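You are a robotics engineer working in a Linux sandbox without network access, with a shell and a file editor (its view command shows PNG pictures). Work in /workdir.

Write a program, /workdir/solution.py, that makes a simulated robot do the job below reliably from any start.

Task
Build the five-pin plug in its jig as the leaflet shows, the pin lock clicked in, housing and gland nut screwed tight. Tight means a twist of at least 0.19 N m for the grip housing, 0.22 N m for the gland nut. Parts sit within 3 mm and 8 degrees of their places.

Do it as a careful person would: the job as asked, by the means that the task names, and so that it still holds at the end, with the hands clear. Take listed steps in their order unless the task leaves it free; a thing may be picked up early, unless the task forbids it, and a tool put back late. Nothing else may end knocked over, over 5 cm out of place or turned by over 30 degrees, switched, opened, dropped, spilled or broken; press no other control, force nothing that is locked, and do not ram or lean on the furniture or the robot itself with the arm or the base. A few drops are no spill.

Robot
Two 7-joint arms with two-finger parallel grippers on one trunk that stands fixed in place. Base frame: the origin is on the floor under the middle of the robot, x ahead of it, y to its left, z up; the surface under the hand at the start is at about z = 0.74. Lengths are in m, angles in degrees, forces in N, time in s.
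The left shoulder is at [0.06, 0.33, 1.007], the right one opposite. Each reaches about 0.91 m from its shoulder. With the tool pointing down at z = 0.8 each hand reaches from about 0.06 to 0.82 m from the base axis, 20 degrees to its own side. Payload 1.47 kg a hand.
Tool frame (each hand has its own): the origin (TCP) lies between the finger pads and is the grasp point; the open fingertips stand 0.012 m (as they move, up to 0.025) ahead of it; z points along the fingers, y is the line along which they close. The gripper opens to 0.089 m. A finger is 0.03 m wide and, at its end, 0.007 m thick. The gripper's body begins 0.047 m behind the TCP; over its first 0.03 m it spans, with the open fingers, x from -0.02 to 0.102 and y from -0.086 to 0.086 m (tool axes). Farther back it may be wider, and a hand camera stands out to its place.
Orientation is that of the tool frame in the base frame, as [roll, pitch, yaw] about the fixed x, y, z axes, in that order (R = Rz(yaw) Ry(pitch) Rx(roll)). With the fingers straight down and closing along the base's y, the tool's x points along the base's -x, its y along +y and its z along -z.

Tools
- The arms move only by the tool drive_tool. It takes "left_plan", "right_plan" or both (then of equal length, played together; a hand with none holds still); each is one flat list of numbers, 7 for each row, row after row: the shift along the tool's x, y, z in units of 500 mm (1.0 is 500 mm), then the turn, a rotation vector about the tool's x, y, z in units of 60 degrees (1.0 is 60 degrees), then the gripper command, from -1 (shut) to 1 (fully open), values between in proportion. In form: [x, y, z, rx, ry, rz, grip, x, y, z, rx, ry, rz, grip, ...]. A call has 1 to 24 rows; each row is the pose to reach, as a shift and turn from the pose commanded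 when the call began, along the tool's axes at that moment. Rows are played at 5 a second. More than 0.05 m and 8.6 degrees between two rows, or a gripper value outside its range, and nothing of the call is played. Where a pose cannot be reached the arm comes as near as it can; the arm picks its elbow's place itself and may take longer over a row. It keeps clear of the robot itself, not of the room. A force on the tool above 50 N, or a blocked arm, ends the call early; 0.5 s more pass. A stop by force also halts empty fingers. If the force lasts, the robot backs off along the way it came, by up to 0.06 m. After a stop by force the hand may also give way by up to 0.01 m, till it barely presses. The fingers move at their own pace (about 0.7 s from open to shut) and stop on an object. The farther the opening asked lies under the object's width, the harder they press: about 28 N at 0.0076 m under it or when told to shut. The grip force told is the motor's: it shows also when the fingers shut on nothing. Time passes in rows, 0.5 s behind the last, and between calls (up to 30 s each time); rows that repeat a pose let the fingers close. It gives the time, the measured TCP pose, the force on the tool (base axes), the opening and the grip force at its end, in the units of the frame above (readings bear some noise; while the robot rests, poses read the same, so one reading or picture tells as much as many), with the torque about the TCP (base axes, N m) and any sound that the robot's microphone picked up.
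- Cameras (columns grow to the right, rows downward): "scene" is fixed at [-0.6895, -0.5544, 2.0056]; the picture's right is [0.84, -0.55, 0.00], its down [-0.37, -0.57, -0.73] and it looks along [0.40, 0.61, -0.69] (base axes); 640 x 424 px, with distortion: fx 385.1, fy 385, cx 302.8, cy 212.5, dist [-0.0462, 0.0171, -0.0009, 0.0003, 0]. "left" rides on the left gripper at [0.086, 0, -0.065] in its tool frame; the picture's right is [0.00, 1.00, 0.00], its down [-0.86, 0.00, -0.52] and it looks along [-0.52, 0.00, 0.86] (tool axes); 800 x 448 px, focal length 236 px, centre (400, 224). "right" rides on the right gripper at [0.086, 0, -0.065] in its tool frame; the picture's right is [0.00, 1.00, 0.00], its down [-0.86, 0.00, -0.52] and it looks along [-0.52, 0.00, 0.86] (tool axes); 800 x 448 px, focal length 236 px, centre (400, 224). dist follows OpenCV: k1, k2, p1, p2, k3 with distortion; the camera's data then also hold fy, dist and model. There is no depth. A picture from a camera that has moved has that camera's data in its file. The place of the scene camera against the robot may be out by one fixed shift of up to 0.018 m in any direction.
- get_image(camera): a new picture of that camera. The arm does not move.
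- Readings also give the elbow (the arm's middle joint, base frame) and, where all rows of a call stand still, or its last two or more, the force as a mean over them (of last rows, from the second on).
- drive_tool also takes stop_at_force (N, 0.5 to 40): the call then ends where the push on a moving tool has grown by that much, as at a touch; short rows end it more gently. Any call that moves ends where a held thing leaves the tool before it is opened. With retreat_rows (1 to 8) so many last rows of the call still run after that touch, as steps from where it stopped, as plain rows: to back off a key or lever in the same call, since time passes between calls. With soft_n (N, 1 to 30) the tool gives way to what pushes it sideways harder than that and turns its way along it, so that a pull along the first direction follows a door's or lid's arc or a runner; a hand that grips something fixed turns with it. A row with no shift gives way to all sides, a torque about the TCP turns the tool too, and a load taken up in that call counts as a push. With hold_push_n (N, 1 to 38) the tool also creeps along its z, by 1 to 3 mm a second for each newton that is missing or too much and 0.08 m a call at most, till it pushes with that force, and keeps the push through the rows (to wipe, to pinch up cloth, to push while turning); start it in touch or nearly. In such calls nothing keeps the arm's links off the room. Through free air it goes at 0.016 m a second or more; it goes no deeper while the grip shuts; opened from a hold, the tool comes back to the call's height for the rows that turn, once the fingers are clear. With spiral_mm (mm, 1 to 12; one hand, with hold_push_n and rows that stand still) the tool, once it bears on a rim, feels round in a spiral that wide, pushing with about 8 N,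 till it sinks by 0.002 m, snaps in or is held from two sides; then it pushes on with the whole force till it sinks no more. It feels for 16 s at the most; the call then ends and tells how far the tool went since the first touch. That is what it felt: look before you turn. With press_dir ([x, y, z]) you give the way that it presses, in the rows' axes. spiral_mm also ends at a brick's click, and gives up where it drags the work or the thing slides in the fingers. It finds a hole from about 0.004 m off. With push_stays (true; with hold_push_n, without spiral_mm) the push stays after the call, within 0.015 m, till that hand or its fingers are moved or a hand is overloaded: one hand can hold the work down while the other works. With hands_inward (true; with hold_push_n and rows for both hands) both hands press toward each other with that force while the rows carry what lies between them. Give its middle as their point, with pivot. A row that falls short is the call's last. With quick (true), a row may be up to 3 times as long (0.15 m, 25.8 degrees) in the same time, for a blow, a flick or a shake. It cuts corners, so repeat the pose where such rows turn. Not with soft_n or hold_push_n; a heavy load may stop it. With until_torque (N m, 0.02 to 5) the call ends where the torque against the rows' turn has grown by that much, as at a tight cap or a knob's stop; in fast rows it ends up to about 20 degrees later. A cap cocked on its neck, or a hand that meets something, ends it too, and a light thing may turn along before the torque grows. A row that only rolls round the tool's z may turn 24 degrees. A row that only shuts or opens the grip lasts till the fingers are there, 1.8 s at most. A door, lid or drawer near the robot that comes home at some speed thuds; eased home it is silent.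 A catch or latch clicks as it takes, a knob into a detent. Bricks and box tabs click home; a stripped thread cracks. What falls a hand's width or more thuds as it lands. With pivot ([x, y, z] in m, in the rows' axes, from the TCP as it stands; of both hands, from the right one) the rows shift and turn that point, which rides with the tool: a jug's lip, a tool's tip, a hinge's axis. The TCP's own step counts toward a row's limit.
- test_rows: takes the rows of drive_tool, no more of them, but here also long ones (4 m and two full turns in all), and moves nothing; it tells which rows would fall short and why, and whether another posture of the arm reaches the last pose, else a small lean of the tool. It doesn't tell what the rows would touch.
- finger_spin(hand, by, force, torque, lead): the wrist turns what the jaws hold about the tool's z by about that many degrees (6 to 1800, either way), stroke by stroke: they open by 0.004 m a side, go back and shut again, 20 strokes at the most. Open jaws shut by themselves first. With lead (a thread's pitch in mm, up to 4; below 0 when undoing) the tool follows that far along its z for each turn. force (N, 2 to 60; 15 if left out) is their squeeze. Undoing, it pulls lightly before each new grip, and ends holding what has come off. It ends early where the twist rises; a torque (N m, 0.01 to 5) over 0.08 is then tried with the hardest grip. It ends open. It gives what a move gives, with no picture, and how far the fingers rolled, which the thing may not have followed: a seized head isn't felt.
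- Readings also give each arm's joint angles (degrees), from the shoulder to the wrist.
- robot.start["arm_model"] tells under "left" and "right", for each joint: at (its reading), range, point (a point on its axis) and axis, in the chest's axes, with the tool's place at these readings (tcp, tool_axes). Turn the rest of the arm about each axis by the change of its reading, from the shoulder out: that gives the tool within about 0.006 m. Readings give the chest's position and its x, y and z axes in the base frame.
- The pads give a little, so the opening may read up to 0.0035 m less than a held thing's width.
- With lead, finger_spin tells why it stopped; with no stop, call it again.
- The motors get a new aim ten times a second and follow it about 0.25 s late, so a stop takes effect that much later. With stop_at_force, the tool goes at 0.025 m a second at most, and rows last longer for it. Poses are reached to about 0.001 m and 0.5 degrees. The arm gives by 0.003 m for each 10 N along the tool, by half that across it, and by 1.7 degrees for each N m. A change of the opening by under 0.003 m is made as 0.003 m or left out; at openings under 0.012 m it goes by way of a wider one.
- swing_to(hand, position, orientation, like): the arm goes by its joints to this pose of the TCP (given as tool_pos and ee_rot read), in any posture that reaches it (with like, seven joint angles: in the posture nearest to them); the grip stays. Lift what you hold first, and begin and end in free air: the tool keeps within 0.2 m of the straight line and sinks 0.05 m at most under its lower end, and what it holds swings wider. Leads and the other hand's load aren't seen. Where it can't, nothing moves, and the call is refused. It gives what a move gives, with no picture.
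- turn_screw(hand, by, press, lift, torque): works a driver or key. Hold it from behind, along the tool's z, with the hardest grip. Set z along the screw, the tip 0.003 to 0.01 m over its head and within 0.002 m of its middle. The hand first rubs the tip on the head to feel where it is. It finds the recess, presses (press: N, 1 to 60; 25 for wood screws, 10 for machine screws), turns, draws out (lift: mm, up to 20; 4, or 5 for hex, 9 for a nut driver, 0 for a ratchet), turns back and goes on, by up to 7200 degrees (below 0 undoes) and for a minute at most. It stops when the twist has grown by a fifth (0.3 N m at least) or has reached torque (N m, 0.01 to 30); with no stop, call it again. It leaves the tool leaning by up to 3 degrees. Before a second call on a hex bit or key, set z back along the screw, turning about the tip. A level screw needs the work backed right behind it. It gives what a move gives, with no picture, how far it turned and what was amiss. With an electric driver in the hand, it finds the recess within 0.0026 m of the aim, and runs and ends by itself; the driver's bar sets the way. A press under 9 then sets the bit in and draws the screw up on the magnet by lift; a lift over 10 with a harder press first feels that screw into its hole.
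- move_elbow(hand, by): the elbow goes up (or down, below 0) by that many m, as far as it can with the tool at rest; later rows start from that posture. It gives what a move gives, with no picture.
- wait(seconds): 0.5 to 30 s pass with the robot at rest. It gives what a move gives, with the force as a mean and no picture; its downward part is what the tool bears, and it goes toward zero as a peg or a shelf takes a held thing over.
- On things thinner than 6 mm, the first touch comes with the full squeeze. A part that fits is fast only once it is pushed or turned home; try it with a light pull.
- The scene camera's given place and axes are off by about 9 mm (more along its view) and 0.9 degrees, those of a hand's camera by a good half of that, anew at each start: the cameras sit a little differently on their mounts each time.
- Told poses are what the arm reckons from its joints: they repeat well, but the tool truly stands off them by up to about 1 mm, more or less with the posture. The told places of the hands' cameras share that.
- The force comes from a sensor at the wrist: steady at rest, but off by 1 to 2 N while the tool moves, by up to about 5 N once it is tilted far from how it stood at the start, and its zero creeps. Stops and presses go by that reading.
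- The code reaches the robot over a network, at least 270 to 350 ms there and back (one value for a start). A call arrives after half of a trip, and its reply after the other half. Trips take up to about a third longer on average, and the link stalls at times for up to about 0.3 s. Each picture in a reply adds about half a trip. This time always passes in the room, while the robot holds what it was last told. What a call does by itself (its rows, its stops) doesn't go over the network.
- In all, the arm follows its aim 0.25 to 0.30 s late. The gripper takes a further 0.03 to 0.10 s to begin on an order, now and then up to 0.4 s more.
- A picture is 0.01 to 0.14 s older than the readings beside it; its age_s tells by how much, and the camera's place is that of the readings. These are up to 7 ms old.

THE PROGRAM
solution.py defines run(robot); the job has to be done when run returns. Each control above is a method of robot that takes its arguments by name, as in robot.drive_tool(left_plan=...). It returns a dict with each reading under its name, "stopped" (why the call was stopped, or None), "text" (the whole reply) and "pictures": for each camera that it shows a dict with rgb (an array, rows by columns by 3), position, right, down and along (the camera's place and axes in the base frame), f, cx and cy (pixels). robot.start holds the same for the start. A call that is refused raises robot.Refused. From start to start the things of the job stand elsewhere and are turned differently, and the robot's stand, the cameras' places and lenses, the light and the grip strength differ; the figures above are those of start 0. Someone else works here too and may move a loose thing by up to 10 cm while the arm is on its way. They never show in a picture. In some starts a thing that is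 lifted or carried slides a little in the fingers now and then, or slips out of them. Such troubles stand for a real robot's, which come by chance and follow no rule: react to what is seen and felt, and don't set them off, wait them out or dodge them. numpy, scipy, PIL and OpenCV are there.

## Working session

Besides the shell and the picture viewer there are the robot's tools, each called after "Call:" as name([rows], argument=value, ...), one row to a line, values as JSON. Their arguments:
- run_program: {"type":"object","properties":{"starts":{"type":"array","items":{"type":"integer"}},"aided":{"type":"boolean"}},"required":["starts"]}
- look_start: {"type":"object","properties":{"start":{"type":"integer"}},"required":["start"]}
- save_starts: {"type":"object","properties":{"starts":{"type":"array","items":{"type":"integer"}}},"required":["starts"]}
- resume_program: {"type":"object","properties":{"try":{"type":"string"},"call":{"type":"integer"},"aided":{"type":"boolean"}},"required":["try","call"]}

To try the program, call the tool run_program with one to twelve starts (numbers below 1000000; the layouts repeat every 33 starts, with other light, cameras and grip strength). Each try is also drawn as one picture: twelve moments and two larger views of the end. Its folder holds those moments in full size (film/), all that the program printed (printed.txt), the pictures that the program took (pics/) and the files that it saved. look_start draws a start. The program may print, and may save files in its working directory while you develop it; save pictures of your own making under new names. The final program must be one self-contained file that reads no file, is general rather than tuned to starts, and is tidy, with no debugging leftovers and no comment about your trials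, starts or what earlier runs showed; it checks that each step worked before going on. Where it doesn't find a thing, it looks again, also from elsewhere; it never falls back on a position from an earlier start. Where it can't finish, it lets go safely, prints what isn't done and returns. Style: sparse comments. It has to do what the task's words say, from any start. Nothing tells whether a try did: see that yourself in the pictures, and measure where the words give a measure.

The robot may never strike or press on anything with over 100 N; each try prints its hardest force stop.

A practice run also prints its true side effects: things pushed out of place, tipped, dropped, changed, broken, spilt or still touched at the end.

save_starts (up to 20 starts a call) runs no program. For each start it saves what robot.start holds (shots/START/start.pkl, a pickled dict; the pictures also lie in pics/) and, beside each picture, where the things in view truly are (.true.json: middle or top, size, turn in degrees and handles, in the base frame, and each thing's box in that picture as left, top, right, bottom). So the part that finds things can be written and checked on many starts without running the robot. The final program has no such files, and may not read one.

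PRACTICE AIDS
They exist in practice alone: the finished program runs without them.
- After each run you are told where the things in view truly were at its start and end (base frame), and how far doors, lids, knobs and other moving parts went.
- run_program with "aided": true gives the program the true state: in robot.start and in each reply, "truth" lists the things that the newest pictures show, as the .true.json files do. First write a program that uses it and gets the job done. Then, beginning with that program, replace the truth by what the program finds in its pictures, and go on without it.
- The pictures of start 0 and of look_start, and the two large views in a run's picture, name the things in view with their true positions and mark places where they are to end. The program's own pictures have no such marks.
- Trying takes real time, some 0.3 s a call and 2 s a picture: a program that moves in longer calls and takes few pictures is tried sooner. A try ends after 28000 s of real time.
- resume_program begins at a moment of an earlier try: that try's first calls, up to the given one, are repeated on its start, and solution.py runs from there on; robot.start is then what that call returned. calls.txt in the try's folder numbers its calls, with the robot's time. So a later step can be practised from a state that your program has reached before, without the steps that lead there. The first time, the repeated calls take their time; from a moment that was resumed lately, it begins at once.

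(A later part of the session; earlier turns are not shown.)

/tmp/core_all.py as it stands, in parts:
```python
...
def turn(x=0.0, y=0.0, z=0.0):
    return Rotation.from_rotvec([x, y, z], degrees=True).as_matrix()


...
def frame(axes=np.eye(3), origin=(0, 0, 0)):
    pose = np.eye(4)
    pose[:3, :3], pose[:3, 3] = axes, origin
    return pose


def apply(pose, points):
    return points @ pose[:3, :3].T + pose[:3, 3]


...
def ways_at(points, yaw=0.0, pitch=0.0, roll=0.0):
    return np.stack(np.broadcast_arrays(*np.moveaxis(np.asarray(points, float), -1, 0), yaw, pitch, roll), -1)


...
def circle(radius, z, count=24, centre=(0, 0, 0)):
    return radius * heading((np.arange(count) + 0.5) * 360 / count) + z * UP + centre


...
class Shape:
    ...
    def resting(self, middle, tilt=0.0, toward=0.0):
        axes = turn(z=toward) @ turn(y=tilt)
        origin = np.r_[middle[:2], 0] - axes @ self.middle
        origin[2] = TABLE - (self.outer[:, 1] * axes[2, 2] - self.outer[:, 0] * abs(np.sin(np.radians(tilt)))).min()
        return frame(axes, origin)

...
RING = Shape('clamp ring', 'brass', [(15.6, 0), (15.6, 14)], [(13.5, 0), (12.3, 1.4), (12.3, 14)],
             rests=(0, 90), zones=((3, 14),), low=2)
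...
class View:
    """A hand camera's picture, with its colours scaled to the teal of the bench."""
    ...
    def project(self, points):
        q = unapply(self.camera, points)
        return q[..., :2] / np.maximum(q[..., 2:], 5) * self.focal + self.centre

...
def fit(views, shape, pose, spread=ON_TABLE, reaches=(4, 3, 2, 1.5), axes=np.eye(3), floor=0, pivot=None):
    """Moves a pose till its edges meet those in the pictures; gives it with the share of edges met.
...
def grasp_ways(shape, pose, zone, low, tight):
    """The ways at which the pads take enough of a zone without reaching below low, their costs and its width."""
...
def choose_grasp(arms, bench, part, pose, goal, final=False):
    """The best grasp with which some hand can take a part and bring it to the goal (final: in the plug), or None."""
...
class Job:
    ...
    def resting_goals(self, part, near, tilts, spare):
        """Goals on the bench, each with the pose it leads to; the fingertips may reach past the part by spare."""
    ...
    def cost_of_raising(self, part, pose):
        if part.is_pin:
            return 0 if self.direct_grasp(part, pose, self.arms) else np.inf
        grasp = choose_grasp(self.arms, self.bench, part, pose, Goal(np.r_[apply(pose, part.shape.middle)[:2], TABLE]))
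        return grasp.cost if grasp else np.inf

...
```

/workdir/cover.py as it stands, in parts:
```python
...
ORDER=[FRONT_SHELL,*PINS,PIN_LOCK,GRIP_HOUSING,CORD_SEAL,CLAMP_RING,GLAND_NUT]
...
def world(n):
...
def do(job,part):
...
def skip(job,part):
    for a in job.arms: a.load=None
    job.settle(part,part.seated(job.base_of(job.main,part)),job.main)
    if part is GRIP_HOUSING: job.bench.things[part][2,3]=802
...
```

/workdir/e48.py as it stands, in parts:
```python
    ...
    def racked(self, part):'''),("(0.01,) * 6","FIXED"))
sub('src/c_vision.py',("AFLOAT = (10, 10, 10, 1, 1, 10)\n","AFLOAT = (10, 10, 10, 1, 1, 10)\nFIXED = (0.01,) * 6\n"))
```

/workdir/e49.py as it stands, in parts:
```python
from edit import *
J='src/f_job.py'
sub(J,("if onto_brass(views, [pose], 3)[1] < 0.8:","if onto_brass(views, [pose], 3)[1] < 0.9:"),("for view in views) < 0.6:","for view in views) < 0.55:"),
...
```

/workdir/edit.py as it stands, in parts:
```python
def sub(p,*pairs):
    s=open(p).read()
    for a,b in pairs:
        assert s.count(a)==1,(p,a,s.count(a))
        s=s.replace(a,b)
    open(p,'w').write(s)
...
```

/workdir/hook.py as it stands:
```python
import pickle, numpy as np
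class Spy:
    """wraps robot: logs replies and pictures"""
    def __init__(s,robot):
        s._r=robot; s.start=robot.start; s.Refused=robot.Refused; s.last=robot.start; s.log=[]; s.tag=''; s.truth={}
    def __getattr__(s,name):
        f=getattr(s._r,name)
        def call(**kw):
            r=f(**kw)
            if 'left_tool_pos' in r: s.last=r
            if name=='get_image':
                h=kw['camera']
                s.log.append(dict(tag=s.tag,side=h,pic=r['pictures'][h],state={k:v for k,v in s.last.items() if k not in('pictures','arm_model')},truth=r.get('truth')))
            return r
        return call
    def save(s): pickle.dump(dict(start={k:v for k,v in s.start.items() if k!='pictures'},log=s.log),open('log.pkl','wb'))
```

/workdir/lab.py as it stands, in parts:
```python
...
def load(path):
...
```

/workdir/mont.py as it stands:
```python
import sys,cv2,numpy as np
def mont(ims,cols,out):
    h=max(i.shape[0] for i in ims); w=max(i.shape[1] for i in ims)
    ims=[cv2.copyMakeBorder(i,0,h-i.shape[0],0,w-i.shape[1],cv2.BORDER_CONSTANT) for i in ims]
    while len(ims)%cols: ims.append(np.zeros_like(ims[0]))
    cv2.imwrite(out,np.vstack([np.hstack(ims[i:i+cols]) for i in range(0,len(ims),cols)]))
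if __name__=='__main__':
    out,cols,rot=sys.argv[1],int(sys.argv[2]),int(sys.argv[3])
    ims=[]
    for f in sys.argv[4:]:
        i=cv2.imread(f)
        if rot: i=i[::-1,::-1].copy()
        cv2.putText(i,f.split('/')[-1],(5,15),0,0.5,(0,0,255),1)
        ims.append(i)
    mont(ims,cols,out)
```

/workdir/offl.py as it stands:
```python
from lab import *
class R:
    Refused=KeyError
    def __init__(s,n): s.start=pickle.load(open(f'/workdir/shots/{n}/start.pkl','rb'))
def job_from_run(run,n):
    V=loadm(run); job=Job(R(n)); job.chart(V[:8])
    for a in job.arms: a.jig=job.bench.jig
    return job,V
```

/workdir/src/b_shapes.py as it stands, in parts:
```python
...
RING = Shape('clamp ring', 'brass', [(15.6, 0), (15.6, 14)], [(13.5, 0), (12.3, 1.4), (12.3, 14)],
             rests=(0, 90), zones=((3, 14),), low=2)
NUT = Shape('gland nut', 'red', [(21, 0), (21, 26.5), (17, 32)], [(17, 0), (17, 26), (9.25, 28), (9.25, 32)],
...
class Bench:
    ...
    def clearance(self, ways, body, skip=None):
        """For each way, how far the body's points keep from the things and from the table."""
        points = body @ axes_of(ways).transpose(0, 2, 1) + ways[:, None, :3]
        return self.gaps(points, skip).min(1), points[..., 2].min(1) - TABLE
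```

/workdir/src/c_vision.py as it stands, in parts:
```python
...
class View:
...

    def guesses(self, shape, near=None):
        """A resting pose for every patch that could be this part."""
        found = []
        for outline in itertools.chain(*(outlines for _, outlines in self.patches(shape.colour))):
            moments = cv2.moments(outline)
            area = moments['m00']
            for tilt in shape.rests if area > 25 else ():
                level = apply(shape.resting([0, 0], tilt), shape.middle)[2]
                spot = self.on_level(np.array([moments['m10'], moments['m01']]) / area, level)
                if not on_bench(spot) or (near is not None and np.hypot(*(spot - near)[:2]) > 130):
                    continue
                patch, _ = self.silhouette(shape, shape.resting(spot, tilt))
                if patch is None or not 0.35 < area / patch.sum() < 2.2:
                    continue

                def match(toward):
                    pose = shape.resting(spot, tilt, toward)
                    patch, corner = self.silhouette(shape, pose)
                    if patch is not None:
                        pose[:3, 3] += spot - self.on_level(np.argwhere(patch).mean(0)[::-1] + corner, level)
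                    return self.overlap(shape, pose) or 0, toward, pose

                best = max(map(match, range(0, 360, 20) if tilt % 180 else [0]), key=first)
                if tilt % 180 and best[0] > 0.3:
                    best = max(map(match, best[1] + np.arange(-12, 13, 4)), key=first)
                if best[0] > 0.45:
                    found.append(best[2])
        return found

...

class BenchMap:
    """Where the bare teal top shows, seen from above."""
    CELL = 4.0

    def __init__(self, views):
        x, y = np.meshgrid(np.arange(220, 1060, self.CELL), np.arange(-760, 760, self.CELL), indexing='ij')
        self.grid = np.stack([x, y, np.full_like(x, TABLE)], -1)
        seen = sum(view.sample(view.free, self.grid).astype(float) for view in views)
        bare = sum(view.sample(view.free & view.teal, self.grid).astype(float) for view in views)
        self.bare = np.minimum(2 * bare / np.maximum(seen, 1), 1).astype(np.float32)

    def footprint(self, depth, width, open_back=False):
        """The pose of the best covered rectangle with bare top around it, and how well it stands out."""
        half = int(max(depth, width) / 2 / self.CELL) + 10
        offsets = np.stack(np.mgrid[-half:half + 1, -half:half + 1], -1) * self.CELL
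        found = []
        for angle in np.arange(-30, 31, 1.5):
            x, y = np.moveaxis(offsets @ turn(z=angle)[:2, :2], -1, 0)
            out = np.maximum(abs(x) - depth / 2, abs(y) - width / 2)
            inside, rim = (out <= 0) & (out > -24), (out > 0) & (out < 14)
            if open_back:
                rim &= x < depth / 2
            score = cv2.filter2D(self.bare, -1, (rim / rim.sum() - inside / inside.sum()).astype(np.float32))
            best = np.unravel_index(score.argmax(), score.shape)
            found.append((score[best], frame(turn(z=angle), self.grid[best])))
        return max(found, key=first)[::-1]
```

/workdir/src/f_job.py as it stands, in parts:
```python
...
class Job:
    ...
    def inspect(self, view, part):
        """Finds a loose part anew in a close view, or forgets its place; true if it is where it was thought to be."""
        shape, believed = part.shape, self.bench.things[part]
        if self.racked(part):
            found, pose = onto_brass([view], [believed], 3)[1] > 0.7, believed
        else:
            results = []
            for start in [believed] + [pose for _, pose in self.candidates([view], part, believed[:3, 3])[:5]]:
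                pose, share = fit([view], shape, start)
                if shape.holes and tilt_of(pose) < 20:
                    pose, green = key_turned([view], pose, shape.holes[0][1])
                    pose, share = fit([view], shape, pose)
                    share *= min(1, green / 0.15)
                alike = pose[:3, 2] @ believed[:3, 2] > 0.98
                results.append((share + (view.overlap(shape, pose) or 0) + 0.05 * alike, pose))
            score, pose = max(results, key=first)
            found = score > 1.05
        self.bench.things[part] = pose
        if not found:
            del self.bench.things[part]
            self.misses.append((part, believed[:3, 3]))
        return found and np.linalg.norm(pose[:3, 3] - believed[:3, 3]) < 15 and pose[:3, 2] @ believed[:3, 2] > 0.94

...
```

```bash
cd /workdir && cat > ring2.py <<'EOF'
from lab import *
R=pickle.load(open('v/ring.pkl','rb'))
def view_of(e):
    p=e['pic']; a=types.SimpleNamespace(mount=e['mount'],gain=np.ones(3,np.float32),side=e['side'])
    C=Rotation.from_matrix(np.array([p['right'],p['down'],p['along']]).T).as_matrix()
    tool=frame(C,np.array(p['position'])*1e3)@np.linalg.inv(Arm_told); tool[:3,3]+=e['offset']
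    v=View(a,p,tool,e['state'][e['side']+'_width']*1e3); v.rgb=p['rgb']; return v
if __name__=='__main__':
  ims=[]
  for k,(run,i,t,e) in enumerate(R):
    if 20<t['tilt']<160: continue
    v=view_of(e)
    pose=RING.resting(np.array(t['centre'])*1e3,0)
    pose,share=fit([v],RING,pose)
    best=[]
    spec=0
    for r,z in ((15.3,14),(14,14),(12.5,14),(15.6,13),(12.3,13)):
        px=v.project(apply(pose,circle(r,z,192))).astype(np.float32)
        prof=cv2.remap(v.image,px[None],None,cv2.INTER_CUBIC)[0]
        spec=spec+(abs(np.fft.rfft(prof,axis=0))**2).sum(1)/192**2
    d=np.linalg.norm(v.camera[:3,3]-pose[:3,3])
    print(k,run,i,t['tilt'],'share %.2f d %.0f'%(share,d),np.round(np.sqrt(spec[8:20]),1))
EOF
python3 ring2.py
```

```text
0 025_start1 85 0 share 0.91 d 196 [ 4.5  3.   5.9  6.5 23.8  4.9  5.3  2.   1.8  3.3  3.   1.9]
1 025_start1 86 0 share 0.87 d 169 [ 6.9  8.1  4.3  6.2 20.   4.5  5.2  2.8  4.6  3.7  3.9  2. ]
2 025_start5 72 0 share 0.96 d 184 [ 3.5  3.8  3.5  4.3 19.1  5.3  3.6  1.7  2.2  1.5  2.4  2.1]
3 025_start5 73 0 share 0.94 d 156 [ 2.3  3.2  3.4  7.9 18.4  5.9  3.1  2.9  3.4  2.5  2.1  2. ]
4 025_start8 72 0 share 0.98 d 195 [ 2.1  2.5  4.4  2.8 14.8  3.9  1.9  2.8  3.   0.9  2.5  1.8]
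5 025_start8 73 0 share 0.97 d 166 [ 3.8  4.   3.1  7.6 14.7  5.5  3.   2.8  1.6  1.6  1.8  1.6]
6 025_start9 135 0 share 0.87 d 202 [ 2.4  2.   1.7  1.8 10.5  2.   2.1  1.6  1.3  1.   0.8  1.2]
7 025_start9 136 0 share 0.92 d 173 [ 3.2  2.2  1.4  2.3 11.1  2.8  1.1  2.5  1.8  1.5  1.   1.2]
8 027_start15 73 0 share 0.89 d 191 [ 3.6  3.3  4.3  5.2 21.5  2.5  2.6  1.1  2.6  4.7  2.3  0.9]
9 027_start15 74 0 share 0.92 d 160 [ 1.7  2.2  3.   5.8 17.   3.4  3.2  2.5  1.5  1.1  1.7  1.5]
10 027_start2 75 0 share 0.99 d 186 [ 4.9  4.6  4.   8.3 22.8  4.9  6.9  2.5  3.   2.4  2.3  1.2]
11 027_start2 76 0 share 0.93 d 158 [ 4.2  3.   4.5  6.5 21.6  5.4  3.6  3.4  2.8  3.9  3.4  3. ]
12 027_start24 75 0 share 0.93 d 191 [ 6.6  5.   5.8  2.9 22.1  1.9  3.1  0.9  3.   3.3  2.   2.1]
13 027_start24 76 0 share 0.93 d 166 [ 6.1  6.3  2.8  4.1 18.   4.7  2.5  2.7  2.3  1.1  3.2  1.6]
14 027_start6 78 0 share 0.93 d 195 [ 2.1  2.2  3.8  7.3 21.3  4.9  2.4  2.1  4.1  3.5  3.7  3.2]
15 027_start6 79 0 share 0.88 d 172 [ 6.2  4.2  7.3  8.9 29.5  8.7  3.7  1.6  1.9  2.7  3.7  3.5]
16 027_start63 72 0 share 0.95 d 190 [ 2.8  3.5  3.   3.9 11.5  3.5  1.8  2.3  2.   1.8  1.1  1.4]
17 027_start63 73 0 share 0.91 d 163 [ 5.   2.8  4.3  3.3 13.2  5.4  1.8  1.9  1.5  1.3  1.6  1.4]
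18 027_start7 78 0 share 0.96 d 188 [ 2.8  2.8  1.7  4.5 16.   5.8  3.3  1.9  1.6  2.2  2.5  1.5]
19 027_start7 79 0 share 0.93 d 159 [ 3.4  6.4  2.4  6.6 17.8  3.6  3.5  2.6  4.1  2.5  2.8  2.4]
20 028_start1 167 0 share 0.93 d 198 [ 5.1  3.2  4.1  6.4 22.8  5.6  4.4  2.3  3.8  3.1  2.9  1.6]
21 028_start1 168 0 share 0.91 d 169 [ 5.4  6.6  2.6  6.1 21.2  7.2  4.4  5.   4.5  1.9  1.5  2.5]
22 028_start1 179 180 share 0.94 d 199 [3.6 4.3 2.6 3.6 2.3 3.3 4.8 1.9 1.1 3.1 3.8 1.5]
23 028_start1 180 180 share 0.98 d 170 [4.8 2.3 1.9 2.2 2.1 3.4 1.8 2.  1.8 2.  1.7 2.1]
24 028_start8 247 0 share 0.93 d 196 [ 2.3  2.8  3.1  2.8 16.9  4.8  0.9  1.7  1.9  1.9  1.5  2.9]
25 028_start8 248 0 share 0.97 d 166 [ 2.3  7.5  6.1  7.  13.   5.8  3.4  1.4  1.5  1.8  2.3  2.1]
26 030_start16 137 0 share 0.94 d 197 [ 3.6  3.   3.5  4.9 11.9  5.2  3.5  2.   1.7  2.1  2.3  1.6]
27 030_start16 138 0 share 0.80 d 151 [6.5 7.4 3.3 6.  4.7 4.5 3.6 3.7 3.5 2.8 2.6 1.8]
28 030_start16 140 0 share 0.89 d 190 [ 3.9  4.1  4.5  7.4 26.5  4.6  3.9  6.1  2.7  3.1  2.1  2.6]
29 030_start16 141 0 share 0.96 d 161 [ 3.6  5.1  5.   7.2 19.5  6.2  3.6  2.5  2.2  2.7  1.8  2.3]
30 030_start18 577 0 share 0.98 d 190 [ 2.5  3.5  4.8  4.  18.5  5.5  1.7  1.9  2.9  2.3  1.6  2.8]
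31 030_start18 578 0 share 0.84 d 160 [ 5.   5.   3.8  8.4 24.1  5.2  3.2  1.4  1.7  2.5  1.2  2.1]
32 030_start18 589 0 share 0.96 d 191 [ 2.5  2.3  2.7  7.9 17.4  5.7  2.3  2.4  1.8  2.5  3.   1.7]
33 030_start18 590 0 share 0.91 d 161 [ 2.1  3.   2.4  6.3 19.   3.6  2.5  1.6  2.   2.2  1.4  1.1]
34 032_start13 75 0 share 1.00 d 194 [ 4.7  4.8  2.7  4.  19.1  4.6  3.7  3.3  2.1  1.7  1.4  1.9]
35 032_start13 76 0 share 0.94 d 165 [ 4.8  4.   3.   5.8 16.6  4.6  2.8  3.5  2.6  3.2  2.1  2. ]
36 032_start22 72 0 share 0.96 d 192 [ 2.6  3.7  5.8  4.6 18.1  4.6  3.8  2.1  1.6  3.2  1.7  1.2]
37 032_start22 73 0 share 0.94 d 162 [ 2.5  4.   5.2  7.1 21.   6.9  2.9  1.8  2.7  1.6  1.5  1.8]
38 033_start14 72 0 share 0.96 d 202 [ 2.9  2.4  2.6  4.6 16.7  4.2  2.7  2.5  2.4  2.2  0.9  1.3]
39 033_start14 73 0 share 0.89 d 173 [ 4.9  3.3  4.4  8.3 23.4  5.1  4.7  2.7  1.8  2.   1.6  1.2]
40 033_start20 72 0 share 0.97 d 190 [ 3.1  1.6  2.9  5.2 18.1  3.6  3.3  2.1  2.2  1.8  1.7  2.4]
41 033_start20 73 0 share 0.95 d 162 [ 3.2  6.1  3.2  4.1 14.4  4.2  2.7  1.9  1.8  1.9  2.   0.9]
42 033_start21 72 0 share 0.97 d 190 [ 3.1  3.9  4.7  8.3 17.7  7.8  5.5  1.8  2.9  1.3  2.4  2.4]
43 033_start21 73 0 share 0.95 d 162 [ 2.7  3.9  4.2  4.9 19.   5.3  4.5  2.2  2.7  3.2  2.6  1.7]
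44 033_start23 72 0 share 0.90 d 192 [ 2.9  3.4  2.9  3.9 13.   4.6  2.9  2.4  1.9  1.   1.5  0.8]
45 033_start23 73 0 share 0.88 d 164 [ 2.7  1.6  3.9  5.4 14.7  4.2  1.9  1.3  1.4  1.6  1.   1.2]
46 033_start25 75 0 share 0.94 d 187 [ 5.5  5.9  2.   8.9 23.3  5.   3.8  2.3  5.3  2.6  1.9  2.6]
47 033_start25 76 0 share 0.87 d 158 [ 8.8  5.9  8.2 10.5 23.2  5.4  3.8  4.6  4.   5.1  5.4  4.1]
48 033_start26 72 0 share 0.96 d 189 [ 4.9  3.3  3.5  5.3 14.9  6.1  2.8  1.2  3.2  3.3  1.9  2.9]
49 033_start26 73 0 share 0.94 d 161 [ 2.7  2.5  4.7  7.1 16.2  5.1  2.2  2.2  2.3  1.3  1.5  3. ]
50 033_start30 72 0 share 0.98 d 178 [ 3.6  3.3  6.5  7.4 25.2  5.4  3.6  4.   2.5  4.1  2.7  3.1]
51 033_start30 73 0 share 0.90 d 148 [ 4.   7.   4.7  9.2 23.8  7.3  4.8  2.8  5.6  3.3  2.3  3.2]
52 033_start31 75 0 share 0.95 d 196 [ 2.3  1.9  3.6  4.  19.6  5.3  2.9  3.6  1.8  1.9  1.3  1.4]
53 033_start31 76 0 share 0.95 d 168 [ 3.4  3.7  3.3  5.7 18.1  4.4  3.8  1.5  2.3  1.8  1.2  1.7]
54 035_start16 113 0 share 0.92 d 198 [ 4.2  2.1  3.8  5.3 12.8  5.1  2.7  2.5  1.1  1.3  1.3  1. ]
55 035_start16 114 0 share 0.79 d 152 [5.7 4.5 3.9 5.  6.8 5.3 3.6 3.  2.8 2.7 1.7 1.6]
56 035_start16 116 0 share 0.96 d 200 [ 2.   3.1  2.8  3.4 14.8  3.6  2.1  1.5  1.6  1.2  1.6  1.9]
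57 035_start16 117 0 share 0.95 d 171 [ 5.3  2.   2.2  5.7 17.3  4.3  1.7  1.9  1.5  1.6  1.1  1.3]
58 035_start16 129 0 share 0.97 d 190 [ 3.3  6.5  4.2  5.6 22.1  6.8  2.9  2.5  1.7  3.2  2.9  2.5]
59 035_start16 130 0 share 0.95 d 161 [ 3.3  3.7  5.   7.2 17.   7.8  4.   5.5  3.6  2.6  2.5  2.6]
60 035_start17 131 0 share 0.90 d 196 [ 1.5  0.9  2.8  3.5 14.2  2.6  1.4  1.7  1.2  1.2  0.6  1.1]
61 035_start17 132 0 share 0.90 d 167 [ 3.   2.3  2.5  3.5 11.4  2.7  1.5  1.8  0.7  1.2  0.9  1.7]
62 035_start17 144 180 share 1.00 d 181 [3.9 3.1 4.3 6.8 5.  1.7 2.1 3.7 1.5 2.9 1.  1. ]
63 035_start17 145 180 share 0.90 d 152 [2.7 4.1 2.7 3.3 3.8 2.2 2.7 2.8 2.  2.6 2.2 2.7]
64 036_start18 73 0 share 0.97 d 188 [ 2.7  4.7  2.6  3.1 18.7  5.8  2.2  2.2  2.4  1.7  2.   1.2]
65 036_start18 74 0 share 0.91 d 159 [ 2.   2.4  2.7  6.2 20.1  5.6  2.   2.5  1.4  3.6  2.8  3.8]
66 036_start18 75 3 share 0.27 d 290 [2.2 2.2 1.7 1.1 0.8 1.1 0.5 1.  0.6 0.5 0.4 0.8]
67 038_start26 75 0 share 0.97 d 188 [ 2.3  2.4  4.   4.8 17.6  5.3  1.3  2.5  4.1  2.4  2.9  1.8]
68 038_start26 76 0 share 0.95 d 161 [ 2.4  5.7  4.   6.8 15.1  5.4  3.7  1.9  2.5  1.8  1.1  1.2]
69 040_start107 72 0 share 0.96 d 188 [ 4.3  1.8  3.5  2.6 14.7  4.2  1.2  1.5  2.8  1.9  1.7  1.5]
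70 040_start107 73 0 share 0.96 d 159 [ 5.7  2.9  5.3  5.9 16.3  5.8  2.2  2.2  2.1  2.5  3.   1.9]
71 048_start117 90 0 share 0.92 d 189 [ 2.2  1.7  1.9  6.  13.1  2.5  1.   1.5  2.3  2.3  0.9  0.8]
72 048_start117 91 0 share 0.88 d 160 [ 2.1  2.   3.6  4.7 17.2  3.4  3.2  1.5  1.2  1.5  0.7  0.9]
73 048_start119 107 0 share 0.97 d 188 [ 3.7  3.6  3.3  5.5 17.8  4.8  4.1  1.9  3.6  3.9  2.8  2.4]
74 048_start119 108 0 share 0.90 d 160 [ 3.3  3.2  1.8  5.7 18.5  3.8  3.2  1.9  1.1  2.6  2.2  3.1]
75 048_start120 111 0 share 0.96 d 180 [ 3.5  3.8  5.4  8.3 24.3  6.8  5.8  2.6  2.5  1.9  2.6  1.8]
76 048_start120 112 0 share 0.93 d 151 [ 4.2  3.5  3.7 10.9 21.6  6.4  5.2  3.   2.7  2.9  3.4  1.7]
77 049_start118 75 0 share 0.97 d 194 [ 4.7  3.3  5.1  4.2 21.2  5.6  3.   3.3  2.7  2.7  2.7  0.9]
78 049_start118 76 0 share 0.94 d 164 [ 4.2  5.5  3.   9.6 20.9  5.4  3.2  2.6  2.1  1.4  1.4  2. ]
```

```bash
cd /workdir && cp -r src v/src_ctx9 && python3 - <<'EOF'
from edit import *
sub('src/b_shapes.py',("""             rests=(0, 90), zones=((3, 14),), low=2)""","""             rests=(0, 90, 180), zones=((3, 14),), low=2)"""))
sub('src/c_vision.py',("""    def guesses(self, shape, near=None):""",'''    def toothed(self, pose):
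        """How far the twelve teeth of the clamp ring stand out of other ripples along its upper rim."""
        top = apply(pose, RING.middle) + RING.middle
        rims = [circle(r, z, 192, top) for r, z in ((15.6, -1), (15.3, 0), (14, 0), (12.5, 0), (12.3, -1))]
        colours = cv2.remap(self.image, np.float32(self.project(np.array(rims))), None, cv2.INTER_CUBIC)
        power = (abs(np.fft.rfft(colours, axis=1)) ** 2).sum((0, 2))
        return np.sqrt(power[12] / np.median(power[8:17]))

    def guesses(self, shape, near=None):'''))
EOF
cat > ring3.py <<'EOF'
from ring2 import *
for k,(run,i,t,e) in enumerate(R):
    if 20<t['tilt']<160: continue
    v=view_of(e)
    pose=RING.resting(np.array(t['centre'])*1e3,0)
    pose,share=fit([v],RING,pose)
    d=np.linalg.norm(v.camera[:3,3]-pose[:3,3])
    print('%d:t%d d%.0f %.1f'%(k,t['tilt'],d,v.toothed(pose)),end=' | ')
EOF
head -30 lab.py; python3 ring3.py; cat exp9.py; cat v/stub.py; cat cover2.py
```

```text
import sys,glob,pickle,types,json,time
sys.path.insert(0,'/workdir')
src=''.join(open(f).read() for f in sorted(glob.glob('/workdir/src/[a-z]_*.py')))
open('/tmp/core_all.py','w').write(src)
exec(compile(src,'/tmp/core_all.py','exec'))
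from mont import mont
np.set_printoptions(precision=2,suppress=True,linewidth=200)
CN=Rotation.from_matrix(np.array([[0,1,0],[-0.8558,0,-0.5173],[-0.5173,0,0.8558]]).T).as_matrix()
M0=frame(CN,[86,0,-64.1])
NAMES={'front shell':SHELL,'pin lock':LOCK,'grip housing':HOUSING,'cord seal':SEAL,'clamp ring':RING,'gland nut':NUT,'brass pin':PIN,'green-banded earth pin':EARTH}
def true_pose(t):
    s=NAMES[t['name']]; c=np.array(t['centre'])*1e3
    R=turn(z=t['yaw'])@turn(y=t['tilt']) if t['tilt']>20 else turn(z=t['yaw']-90)
    if s is SHELL and t['tilt']<20: c=c-2*R[:,0]
    return frame(R,c-R@s.middle)
def load(path):
    D=pickle.load(open(path+'/log.pkl','rb'))
    arms={h:types.SimpleNamespace(mount=M0.copy(),gain=np.ones(3,np.float32),side=h) for h in('left','right')}
    V=[]
    for e in D['log']:
        p=e['pic']; h=e['side']
        C=Rotation.from_matrix(np.array([p['right'],p['down'],p['along']]).T).as_matrix()
        tool=frame(C,np.array(p['position'])*1e3)@np.linalg.inv(M0)
        v=View(arms[h],p,tool,e['state'][h+'_width']*1e3); v.tag=e['tag']; v.truth=e['truth']; v.rgb=p['rgb']; v.state=e['state']; V.append(v)
    return V
def truths(V):
    T={}
    for v in V:
        for t in v.truth or []:
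            if t['name']!='brass pin': T[t['name']]=t
0:t0 d196 4.8 | 1:t0 d169 3.9 | 2:t0 d184 5.1 | 3:t0 d156 5.3 | 4:t0 d195 5.2 | 5:t0 d166 3.9 | 6:t0 d202 5.2 | 7:t0 d173 4.9 | 8:t0 d191 6.6 | 9:t0 d160 5.6 | 10:t0 d186 4.6 | 11:t0 d158 5.2 | 12:t0 d191 7.0 | 13:t0 d166 4.4 | 14:t0 d195 5.7 | 15:t0 d172 4.7 | 16:t0 d190 3.8 | 17:t0 d163 4.0 | 18:t0 d188 5.5 | 19:t0 d159 4.9 | 20:t0 d198 5.0 | 21:t0 d169 3.8 | 22:t180 d199 0.7 | 23:t180 d170 1.0 | 24:t0 d196 6.0 | 25:t0 d166 2.2 | 26:t0 d197 3.2 | 27:t0 d151 1.1 | 28:t0 d190 5.9 | 29:t0 d161 3.8 | 30:t0 d190 5.1 | 31:t0 d160 4.8 | 32:t0 d191 6.7 | 33:t0 d161 7.8 | 34:t0 d194 4.7 | 35:t0 d165 4.2 | 36:t0 d192 4.7 | 37:t0 d162 5.2 | 38:t0 d202 5.9 | 39:t0 d173 5.0 | 40:t0 d190 5.7 | 41:t0 d162 4.4 | 42:t0 d190 3.8 | 43:t0 d162 4.4 | 44:t0 d192 4.5 | 45:t0 d164 5.5 | 46:t0 d187 4.4 | 47:t0 d158 3.9 | 48:t0 d189 4.3 | 49:t0 d161 6.0 | 50:t0 d178 6.3 | 51:t0 d148 4.2 | 52:t0 d196 5.5 | 53:t0 d168 4.8 | 54:t0 d198 3.3 | 55:t0 d152 1.5 | 56:t0 d200 5.3 | 57:t0 d171 8.2 | 58:t0 d190 5.3 | 59:t0 d161 3.3 | 60:t0 d196 8.3 | 61:t0 d167 4.3 | 62:t180 d181 1.3 | 63:t180 d152 1.4 | 64:t0 d188 6.6 | 65:t0 d159 7.9 | 66:t3 d290 0.8 | 67:t0 d188 4.4 | 68:t0 d161 3.8 | 69:t0 d188 5.4 | 70:t0 d159 3.1 | 71:t0 d189 5.7 | 72:t0 d160 5.5 | 73:t0 d188 4.9 | 74:t0 d160 5.7 | 75:t0 d180 4.5 | 76:t0 d151 5.2 | 77:t0 d194 5.2 | 78:t0 d164 5.0 | """drops of all but the pins"""
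import exp3
exp3.SPARE=lambda p:p.is_pin
run=exp3.run
import sys; sys.path.insert(0,'/workdir')
from devrun import run
from cover import *
rng=np.random.default_rng(int(sys.argv[1])); N=int(sys.argv[2]); bad=0
for it in range(N):
    n=int(rng.integers(33)); job=world(n); k=rng.choice([0,1,3,5,6,7,7,8,9,10]); part=ORDER[k]
    for p in ORDER[:k]: skip(job,p)
    if part not in job.bench.things: continue
    o=job.bench.things.pop(part); c=apply(o,part.shape.middle); drop=part.is_pin or rng.random()<0.6
    while True:
        if drop: f=rng.random(); spot=c*f+(1-f)*job.bench.jig[:3,3]+np.r_[rng.normal(0,50,2),0]; tilt=rng.choice(part.shape.rests)
        else: spot=c+heading(rng.uniform(0,360))*rng.uniform(40,100); tilt=part.shape.rests[0]
        pose=part.shape.resting(spot,tilt,rng.uniform(0,360))
        if job.bench.clearance(ways_at(apply(pose,part.shape.skin)),np.zeros((1,3)))[0].min()>0.5 and spot[0]<800: break
    job.bench.things[part]=pose; t=time.time()
    ok,tr=do(job,part); bad+=not ok
    if not ok or time.time()-t>15: print(n,part.name,'drop' if drop else 'move',np.round(spot[:2]),'jig',job.bench.jig[:2,3],tilt,round(bearing(pose[:3,2])),ok,tr,round(time.time()-t),flush=True)
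print('bad',bad,'of',N)
```

```bash
cd /workdir && cat cover.py | head -60; cat exp3.py; cat devrun.py
```

```text
"""offline planner coverage"""
from offl import *
import types
ORDER=[FRONT_SHELL,*PINS,PIN_LOCK,GRIP_HOUSING,CORD_SEAL,CLAMP_RING,GLAND_NUT]
class FArm(Arm):
    way=property(lambda s:s._w.copy()); opening=property(lambda s:s._o)
    pose=property(lambda s:tool_frame(s._w) if hasattr(s,'_w') else np.eye(4))
    def go(s,g,*a,**k): s._w=np.array(g,float)
    def grip(s,o): s._o=o
    def park(s,bench=None):
        if not s.parked: s.travel(s.unwound(ways_at((360,580*s.sign,1050),180+40*s.sign)),bench); s.parked=True
def world(n):
    T=json.load(open(sorted(glob.glob(f'shots/{n}/pics/*scene*.true.json'))[0]))['things']
    for f in glob.glob(f'shots/{n}/pics/*.true.json'): T+=[t for t in json.load(open(f))['things'] if t['name'] not in [u['name'] for u in T]]
    D={t['name']:t for t in T}; job=Job(R(n)); job.arms=[FArm(job.link,s) for s in('left','right')]
    rack=frame(origin=np.r_[np.array(D['green-banded earth pin']['centre'][:2])*1e3,740]); jig=frame(origin=rack[:3,3]-[70,210,0])
    far=max(np.array(D[p.name]['centre'])[0]*1e3+p.shape.radius for p in LOOSE if p.name in D)
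    if 'leaflet' in D: t=D['leaflet']; lf=frame(turn(z=t['yaw']+90),[t['centre'][0]*1e3-96,t['centre'][1]*1e3,740])
    else: lf=frame(origin=[max(far+25,jig[0,3]+170),jig[1,3]-20,740])
    job.bench=Bench(jig,rack,lf)
    for a in job.arms: a.jig=jig; a._w=a.unwound(ways_at((360,580*a.sign,1050),180+40*a.sign)); a._o=88; a.parked=True
    m=BenchMap.__new__(BenchMap); x,y=np.meshgrid(np.arange(220,1060,4.),np.arange(-760,760,4.),indexing='ij'); m.grid=np.stack([x,y,0*x+740],-1)
    m.bare=((job.bench.clearance(ways_at(m.grid.reshape(-1,3)+3*UP),np.zeros((1,3)))[0].reshape(x.shape)>0)&(x>300)&(y>-560)&(x<lf[0,3]+50)).astype(np.float32); job.map=m
    for p,s in zip(PINS,(2,0,1,3,4)): job.bench.things[p]=rack@frame(origin=(0,30*s-60,6))
    for p in LOOSE:
        if p.name in D: job.bench.things[p]=true_pose(D[p.name])
    return job
def do(job,part):
    trail=[]
    def pick(p,grasp,aside):
        arm=job.use(grasp.arm); B=job.bench; pose=B.things[p]; arm.grip(max(grasp.opening,60))
        arm.travel(viewpoint(arm,B,apply(pose,grasp.taken),grasp.way[3]+np.array([-70,70]),p,distance=100),B)
        grasp,goal=job.plan(p,[arm],aside); arm.grip(grasp.opening); arm.travel(raised(grasp.way,HOVER),B)
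        arm.load=p,np.linalg.inv(tool_frame(grasp.way))@pose; arm.go(raised(grasp.way,45 if job.racked(p) else 30)); arm.grip(grasp.width); del B.things[p]
        trail.append(f"{'' if p is part else p.name}{arm.side[0]}{grasp.way[4]:.0f}{'R%.0f'%grasp.way[5] if grasp.way[5] else ''}{'T' if grasp.opening<grasp.width+6 else ''}{'' if grasp.taken[2]==np.mean(p.shape.zone) else 'z'}")
        return arm,goal
    def put_down(arm,goals):
        p,held=arm.load; g=goals[0]; way,c=choose_place(arm,job.bench,p,held,arm.opening,g); assert np.isfinite(c)
        arm.travel(raised(way,25),job.bench); pose=tool_frame(way)@held; arm.load=None; arm.grip(arm.opening+12)
        job.bench.things[p]=p.shape.resting(apply(pose,p.shape.middle),g.tilt,bearing(pose[:3,2] if g.tilt else pose[:3,0])); job.set_down.add(p)
        arm.go(way-45*np.r_[tool_axes(*way[3:5])[:,2],0*way[3:]]); trail[-1]+=f'>{g.tilt:.0f}'
    def insert(arm,p):
        way,c=choose_place(arm,job.bench,p,arm.load[1],arm.opening,p.goal(job.base_of(arm,p),p.lowest)); assert np.isfinite(c)
        arm.travel(raised(way,p.clear+12-p.lowest),job.bench); arm.load=None; job.settle(p,p.seated(job.base_of(arm,p)),arm); trail[-1]+=f'@{way[4]:.0f}'
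        arm.go(way-25*np.r_[tool_axes(*way[3:5])[:,2],0*way[3:]])
        arm.look=lambda:0; job.main.look=lambda:0; job.look_round(job.main,apply(job.bench.things[p],UP*(p.shape.height-5)),skip=p)
    job.pick,job.put_down,job.insert=pick,put_down,insert; job.on_plug=lambda *a,**k:True; job.inspect=lambda *a:True
    for a in job.arms: a.look=lambda:0
    def room(p):
        trail.append('ROOM'); raise Trouble('push' if choose_push(job.arms,job.bench,p) else 'nopush')
    job.make_room=room
    try:
        for _ in range(6):
            if part in job.placed: return True,trail
            job.move(part) or job.make_room(part)
    except Trouble as e: trail.append(str(e))
    return False,trail
def skip(job,part):
    for a in job.arms: a.load=None
    job.settle(part,part.seated(job.base_of(job.main,part)),job.main)
"""fault injection: every part is let go once in its first carry"""
from devrun import *
import devrun,os
SPARE=lambda p:False; SPAN=(1.2,6)
def patch(job,spy,log):
    rng=np.random.default_rng(); due={}; clock={}; pending=[]
    oc=Link.call
    def call(s,control,**kw):
        for a in job.arms:
            k=a.side+'_plan'
            if k in kw and a.load and 'stop_at_force' not in kw:
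                p=a.load[0]; rows=np.array(kw[k]).reshape(-1,7)
                if p not in due: due[p]=rng.uniform(*SPAN) if not SPARE(p) else 1e9; clock[p]=0
                i=int((due[p]-clock[p])/0.2); clock[p]+=0.2*len(rows)+1.0
                if i<len(rows):
                    i=max(i,0); rows=np.vstack([rows,rows[-1:],rows[-1:]])[:i+2]; rows[i:,6]=min(1,(a.opening+9)/44.35-1); kw[k]=list(map(float,rows.ravel())); due[p]=1e9
                    r=oc(s,control,**kw); log('!!! INJECT',p.name,np.round(a.way[:3]-job.bench.jig[:3,3])); pending[:]=[p]; return r
        r=oc(s,control,**kw)
        if control=='get_image' and pending:
            p=pending[0]
            for t in r.get('truth') or []:
                if t['name']==p.name.replace('earth','green-banded earth'):
                    c=np.array(t['centre'])*1e3-job.bench.jig[:3,3]
                    if p in PINS[1:] and t['tilt']<3 and (abs(c[2]-43)<2 or abs(c[2]-57)<2): continue
                    log('!!! LANDED',p.name,np.round(c),'tilt',t['tilt'],'yaw',t['yaw'],f'#{len(spy.log)-1}'); pending.clear(); break
        return r
    Link.call=call
    oa=Job.attempt
    def attempt(s,name,step):
        ok=oa(s,name,step)
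        if not ok: log('!!! GAVE UP',name)
        if not ok and 'pin' in name and 'lock' not in name:
            with suppress(Trouble): s.recover()
            return True
        return ok
    Job.attempt=attempt
def run(robot): devrun.run(robot,patch)
"""dev wrapper: runs the core with logging"""
import sys,time,traceback,pickle
sys.path.insert(0,'/workdir')
import lab
from lab import *
from hook import Spy
LOG=open('dev.txt','w',buffering=1)
quiet=None
ORDER=[FRONT_SHELL,*PINS,PIN_LOCK,GRIP_HOUSING,CORD_SEAL,CLAMP_RING,GLAND_NUT]
def log(*a): print(*a,file=LOG)
def run(robot,patch=None):
    spy=Spy(robot); job=Job(spy)
    def tnow(): return spy.last['time']
    def pr(*a):
        log('!!!',*a)
        if sys.exc_info()[0] not in (None,Trouble): log(traceback.format_exc()); print(traceback.format_exc()[-150:]); raise SystemExit
    lab.print=pr
    def truth_err(shape,pose):
        tr=spy.log[-1]['truth'] if spy.log else None
        if not tr: return ''
        c=[(np.linalg.norm(apply(true_pose(t),shape.middle)-apply(pose,shape.middle)),t) for t in tr if t['name']==shape.name.replace('earth','green-banded earth')]
        if not c: return 'no truth'
        t=min(c,key=first)[1]; tp=true_pose(t)
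        k=wrap(bearing(pose[:3,0])-bearing(tp[:3,0])) if shape.holes and t['tilt']<20 else wrap(bearing(pose[:3,2])-t['yaw']) if 30<t['tilt']<150 else 0
        return f"err{np.round(apply(pose,shape.middle)-apply(tp,shape.middle),1)} key{k:.1f} truetilt {t['tilt']}"
    oc=Link.call
    def call(s,control,**kw):
        r=oc(s,control,**kw)
        if control!='get_image':
            h=kw.get('hand') or ('left' if 'left_plan' in kw else 'right')
            opts={k:v for k,v in kw.items() if not k.endswith('_plan') and k not in('hand','position','orientation','like')}
            extra={k:v for k,v in r.items() if not k.startswith(('left','right','chest','stopped')) and k not in('text','time','truth','pictures','stopped')}
            a=job.arms[h=='right']
            log(f"      . t{r['time']} {h[0]} {control[:5]} n{len(kw.get(h+'_plan',[]))//7} {opts or ''} {np.round(a.way,1)} F{r[h+'_force']} Mz{r[h+'_moment'][2]} w{a.opening:.1f} g{r[h+'_grip_force']} q{','.join(str(round(x)) for x in r[h+'_joint angles'])} {extra or ''} {(r['stopped'] or '').replace('the force on the tool changed by as much as was asked','TOUCH')[:110]}")
        return r
    Link.call=call
    of=lab.fit
    def fit_(views,shape,pose,*a,**kw):
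        p,s=of(views,shape,pose,*a,**kw)
        if quiet is not None: quiet.append(s)
        else: log(f"    fit {shape.name} v{len(views)} #{len(spy.log)-1} share {s:.2f} at {np.round(p[:3,3],1)} moved {np.round(apply(p,shape.middle)-apply(pose,shape.middle),1)} tilt {tilt_of(p):.1f} x{bearing(p[:3,0]):.1f}",truth_err(shape,p) if shape.name in NAMES or shape is EARTH else '')
        spy.log[-1].setdefault('fits',[]).append((shape.name,p,s,views[-1].camera,len(views)))
        return p,s
    lab.fit=fit_
    def trace(cls,name,show=lambda *a,**k:''):
        f=getattr(cls,name)
        def g(s,*a,**k):
            log(f"  > t{tnow()} {name} {show(s,*a,**k)}"); spy.tag=name
            return f(s,*a,**k)
        setattr(cls,name,g)
    for n in ('survey','calibrate','click_lock','tighten','sort_pins','recover','make_room'): trace(Job,n)
    trace(Job,'pick',lambda s,p,*a:f"{p.name} {np.round(s.bench.things[p][:3,3])} tilt {tilt_of(s.bench.things[p]):.0f}")
    trace(Job,'put_down',lambda s,arm,goals:f"{arm.load[0].name}")
    trace(Job,'put_in',lambda s,p:f"=========== {p.name}")
    trace(Job,'insert',lambda s,arm,p:p.name); trace(Job,'on_plug',lambda s,p,**k:p.name)
    op=Job.on_plug
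    def op_(s,p,**k):
        r=op(s,p,**k); spy.log[-1]['on_plug']=(ORDER.index(p),r,p in s.placed,p.seated(s.base_of(s.main,p)))
        log('  > ONPLUG',p.name,r,'placed' if p in s.placed else 'NOT PLACED'); return r
    Job.on_plug=op_
    oc2=View.coloured
    def col(s,*a):
        r=oc2(s,*a); log(f'    colour {r:.2f}'); return r
    View.coloured=col
    ob=lab.onto_brass
    def ob_(v,p,span):
        r=ob(v,p,span); log('    brass',len(v),len(p),r[0][:2],round(float(r[1]),2)); return r
    lab.onto_brass=ob_
    osm=lab.solve_mount
    def sm(t,sights,jig):
        m,j=osm(t,sights,jig); log('  > MOUNT',len(sights),(np.linalg.inv(t)@m)[:3,3],rotation_of((np.linalg.inv(t)@m)[:3,:3]),j[:3,3],round(bearing(j[:3,0]),2)); return m,j
    lab.solve_mount=sm
    oi=Job.in_hand
    def ih(s,arm,view):
        shape=arm.load[0].shape; before=truth_err(shape,view.tool@arm.load[1]); h0=arm.load[1]
        global quiet
        quiet=[]; r=oi(s,arm,view); sh,quiet=quiet,None
        r=bool(np.linalg.norm(apply(arm.load[1],shape.middle)-apply(h0,shape.middle))>1.5)
        log(f"  > INHAND {shape.name} slid={r} before {before}",f"after {truth_err(shape,view.tool@arm.load[1])} d{np.round(apply(arm.load[1],shape.middle)-apply(h0,shape.middle),1)} r{rotation_of(arm.load[1][:3,:3]@h0[:3,:3].T)[1]:.1f} shares {sh[0]:.2f} {max(sh[1:]):.2f}")
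        return r
    Job.in_hand=ih
    og=lab.choose_grasp
    def cg(arms,bench,p,pose,goal,*a,**k):
        t=time.time(); g=og(arms,bench,p,pose,goal,*a,**k)
        if g: log(f"    grasp {p.name}:",g and (g.arm.side,np.round(g.way,1),round(g.cost,1),np.round(goal.foot),goal.tilt),f'{time.time()-t:.1f}s')
        return g
    lab.choose_grasp=cg
    if patch: patch(job,spy,log)
    t0=time.time()
    try: job.run()
    except SystemExit: pass
    except Exception: log(traceback.format_exc()); print(traceback.format_exc()[-200:])
    for a in job.arms:
        d=np.linalg.inv(a.told_mount)@a.mount; log('mount',a.side,d[:3,3],Rotation.from_matrix(d[:3,:3]).as_rotvec(degrees=True),np.median(a.offsets[:12],axis=0) if a.offsets else '')
    log('real',round(time.time()-t0))
    for e in spy.log: e['mount']=job.arms[e['side']=='right'].mount; e['offset']=np.median(job.arms[e['side']=='right'].offsets[:12] or [np.zeros(3)],axis=0)
    spy.save()
```

```bash
cd /workdir && python3 - <<'EOF'
from edit import *
sub('src/b_shapes.py',("""             rests=(0, 90, 180), zones=((3, 14),), low=2)""","""             rests=(0, 90), zones=((3, 14),), low=2)"""))
sub('src/c_vision.py',("""class BenchMap:""",'''def ring_turned(view, pose, believed):
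    """The clamp ring's outline is alike at both ends: standing, its teeth tell them apart; lying, what was known."""
    axis = pose[:3, 2]
    agrees = axis[2] * (view.toothed(pose) - 2) if abs(axis[2]) > 0.9 else axis @ believed[:3, 2]
    return pose if agrees > 0 else pose @ frame(turn(x=180), 2 * RING.middle)


class BenchMap:'''))
sub('src/f_job.py',("""            found = score > 1.05
""","""            found, pose = score > 1.05, ring_turned(view, pose, believed) if shape is RING else pose
"""))
EOF
cat > cover5.py <<'EOF'
from cover import *
rng=np.random.default_rng(int(sys.argv[1])); N=int(sys.argv[2]); bad=0
for it in range(N):
    n=int(rng.integers(33)); job=world(n); k=9; part=ORDER[k]
    for p in ORDER[:k]: skip(job,p)
    if part not in job.bench.things: continue
    o=job.bench.things.pop(part); c=apply(o,part.shape.middle)
    while True:
        f=rng.random(); spot=c*f+(1-f)*job.bench.jig[:3,3]+np.r_[rng.normal(0,50,2),0]; tilt=180
        pose=part.shape.resting(spot,tilt,rng.uniform(0,360))
        if job.bench.clearance(ways_at(apply(pose,part.shape.skin)),np.zeros((1,3)))[0].min()>0.5 and spot[0]<800: break
    job.bench.things[part]=pose; t=time.time()
    ok,tr=do(job,part); bad+=not ok
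    print(n,part.name,np.round(spot[:2]),'jig',job.bench.jig[:2,3],ok,tr,round(time.time()-t),flush=True)
print('bad',bad,'of',N)
EOF
nproc; for s in 1 2 3; do timeout 500 python3 cover5.py $s 8 > /tmp/c5_$s.txt 2>&1 & done; wait; cat /tmp/c5_*.txt
```

```text
2
15 clamp ring [ 648. -152.] jig [680.   0.] False ['ROOM', 'nopush'] 75
16 clamp ring [549.  13.] jig [630.   0.] False ['ROOM', 'push'] 47
12 clamp ring [ 658. -323.] jig [630.   0.] False ['ROOM', 'nopush'] 72
13 clamp ring [ 669. -243.] jig [630. -50.] False ['ROOM', 'nopush'] 69
13 clamp ring [ 765. -421.] jig [630. -50.] False ['ROOM', 'nopush'] 45
17 clamp ring [633. -34.] jig [630.  50.] False ['ROOM', 'push'] 40
26 clamp ring [ 472. -120.] jig [630. -50.] False ['ROOM', 'nopush'] 125
27 clamp ring [645. -44.] jig [630. 100.] False ['ROOM', 'nopush'] 107
8 clamp ring [523. -98.] jig [ 630. -100.] False ['ROOM', 'nopush'] 118
6 clamp ring [ 636. -147.] jig [680.  50.] False ['ROOM', 'nopush'] 86
21 clamp ring [ 602. -355.] jig [ 630. -100.] False ['ROOM', 'nopush'] 71
7 clamp ring [ 631. -265.] jig [630.   0.] False ['ROOM', 'nopush'] 65
26 clamp ring [ 450. -100.] jig [630. -50.] False ['ROOM', 'nopush'] 121
2 clamp ring [512. -70.] jig [630.  50.] False ['ROOM', 'nopush'] 122
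10 clamp ring [ 605. -152.] jig [630.   0.] False ['ROOM', 'push'] 66
21 clamp ring [ 591. -220.] jig [ 630. -100.] False ['ROOM', 'nopush'] 78
17 clamp ring [ 641. -315.] jig [630.  50.] False ['ROOM', 'nopush'] 66
```

```bash
cd /workdir && cat > t50.py <<'EOF'
from cover import *
job=world(16); k=9; part=ORDER[k]
for p in ORDER[:k]: skip(job,p)
spot=np.array([520,-200,0.])
for tilt in (180,90):
    pose=RING.resting(spot,tilt,30); job.bench.things[part]=pose
    for low in (-99,2):
        W,c,w=grasp_ways(RING,pose,RING.zone,low,False); print(tilt,low,len(W),sorted(set(W[:,4])))
    for g,rest in list(job.resting_goals(part,spot,[0,90],0))[:9]:
        t=time.time(); gr=choose_grasp(job.arms,job.bench,part,pose,g)
        print(g.tilt,g.foot,g.key,gr and (gr.way,round(gr.cost)), g.tilt and job.cost_of_raising(part,rest),round(time.time()-t,1))
EOF
python3 t50.py
```

```text
180 -99 324 [np.float64(-20.0), np.float64(-15.0), np.float64(-10.0), np.float64(-5.0), np.float64(0.0), np.float64(5.0), np.float64(10.0), np.float64(15.0), np.float64(20.0)]
180 2 324 [np.float64(-20.0), np.float64(-15.0), np.float64(-10.0), np.float64(-5.0), np.float64(0.0), np.float64(5.0), np.float64(10.0), np.float64(15.0), np.float64(20.0)]
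0 [ 440. -280.  740.] None None 0 0.5
0 [ 600. -280.  740.] None None 0 0.5
0 [ 520. -320.  740.] None None 0 0.5
90 [ 441.52 -273.17  755.6 ] -102.50414236027015 None 16.21534392645279 1.7
90 [ 443.23 -286.21  755.6 ] -242.50414236027015 None 16.215343926452785 1.6
90 [ 436.77 -273.79  755.6 ] -62.50414236027015 None 15.917697456165627 1.6
90 [ 438.48 -286.83  755.6 ] -282.5041423602702 None 21.69056742753371 2.0
90 [ 446.94 -279.09  755.6 ] -172.50414236027015 None 13.725760078623914 0.9
90 [ 601.78 -273.23  755.6 ] -104.70991879462875 None 13.696856903369696 1.1
90 -99 920 [np.float64(-70.0), np.float64(-65.0), np.float64(-60.0), np.float64(-55.0), np.float64(-50.0), np.float64(-45.0), np.float64(-40.0), np.float64(-35.0), np.float64(-30.0), np.float64(-25.0), np.float64(-20.0), np.float64(-15.0), np.float64(-10.0), np.float64(-5.0), np.float64(0.0), np.float64(5.0), np.float64(10.0), np.float64(15.0), np.float64(20.0), np.float64(25.0), np.float64(30.0), np.float64(35.0), np.float64(40.0), np.float64(45.0), np.float64(50.0), np.float64(55.0), np.float64(60.0), np.float64(65.0), np.float64(70.0)]
90 2 844 [np.float64(-70.0), np.float64(-65.0), np.float64(-60.0), np.float64(-55.0), np.float64(-50.0), np.float64(-45.0), np.float64(-40.0), np.float64(-35.0), np.float64(-30.0), np.float64(-25.0), np.float64(-20.0), np.float64(-15.0), np.float64(-10.0), np.float64(-5.0), np.float64(0.0), np.float64(5.0), np.float64(10.0), np.float64(15.0), np.float64(20.0), np.float64(25.0), np.float64(30.0), np.float64(35.0), np.float64(40.0), np.float64(45.0), np.float64(50.0), np.float64(55.0), np.float64(60.0), np.float64(65.0), np.float64(70.0)]
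0 [ 620. -160.  740.] None None 0 0.5
0 [ 440. -280.  740.] None None 0 0.7
0 [ 600. -280.  740.] None None 0 0.7
90 [ 620.38 -153.01  755.6 ] -93.11320887605598 None 13.69251887825109 1.6
90 [ 624.2 -165.6  755.6] -233.11320887605598 None 13.69251887825109 1.7
90 [ 615.8 -154.4  755.6] -53.11320887605598 None 13.502921007659866 1.7
90 [ 619.62 -166.99  755.6 ] -273.113208876056 None inf 4.5
90 [ 626.7  -157.97  755.6 ] -163.11320887605598 None 63.38484933681203 1.8
90 [ 441.52 -273.17  755.6 ] -102.50414236027015 None 16.21534392645279 1.5
```

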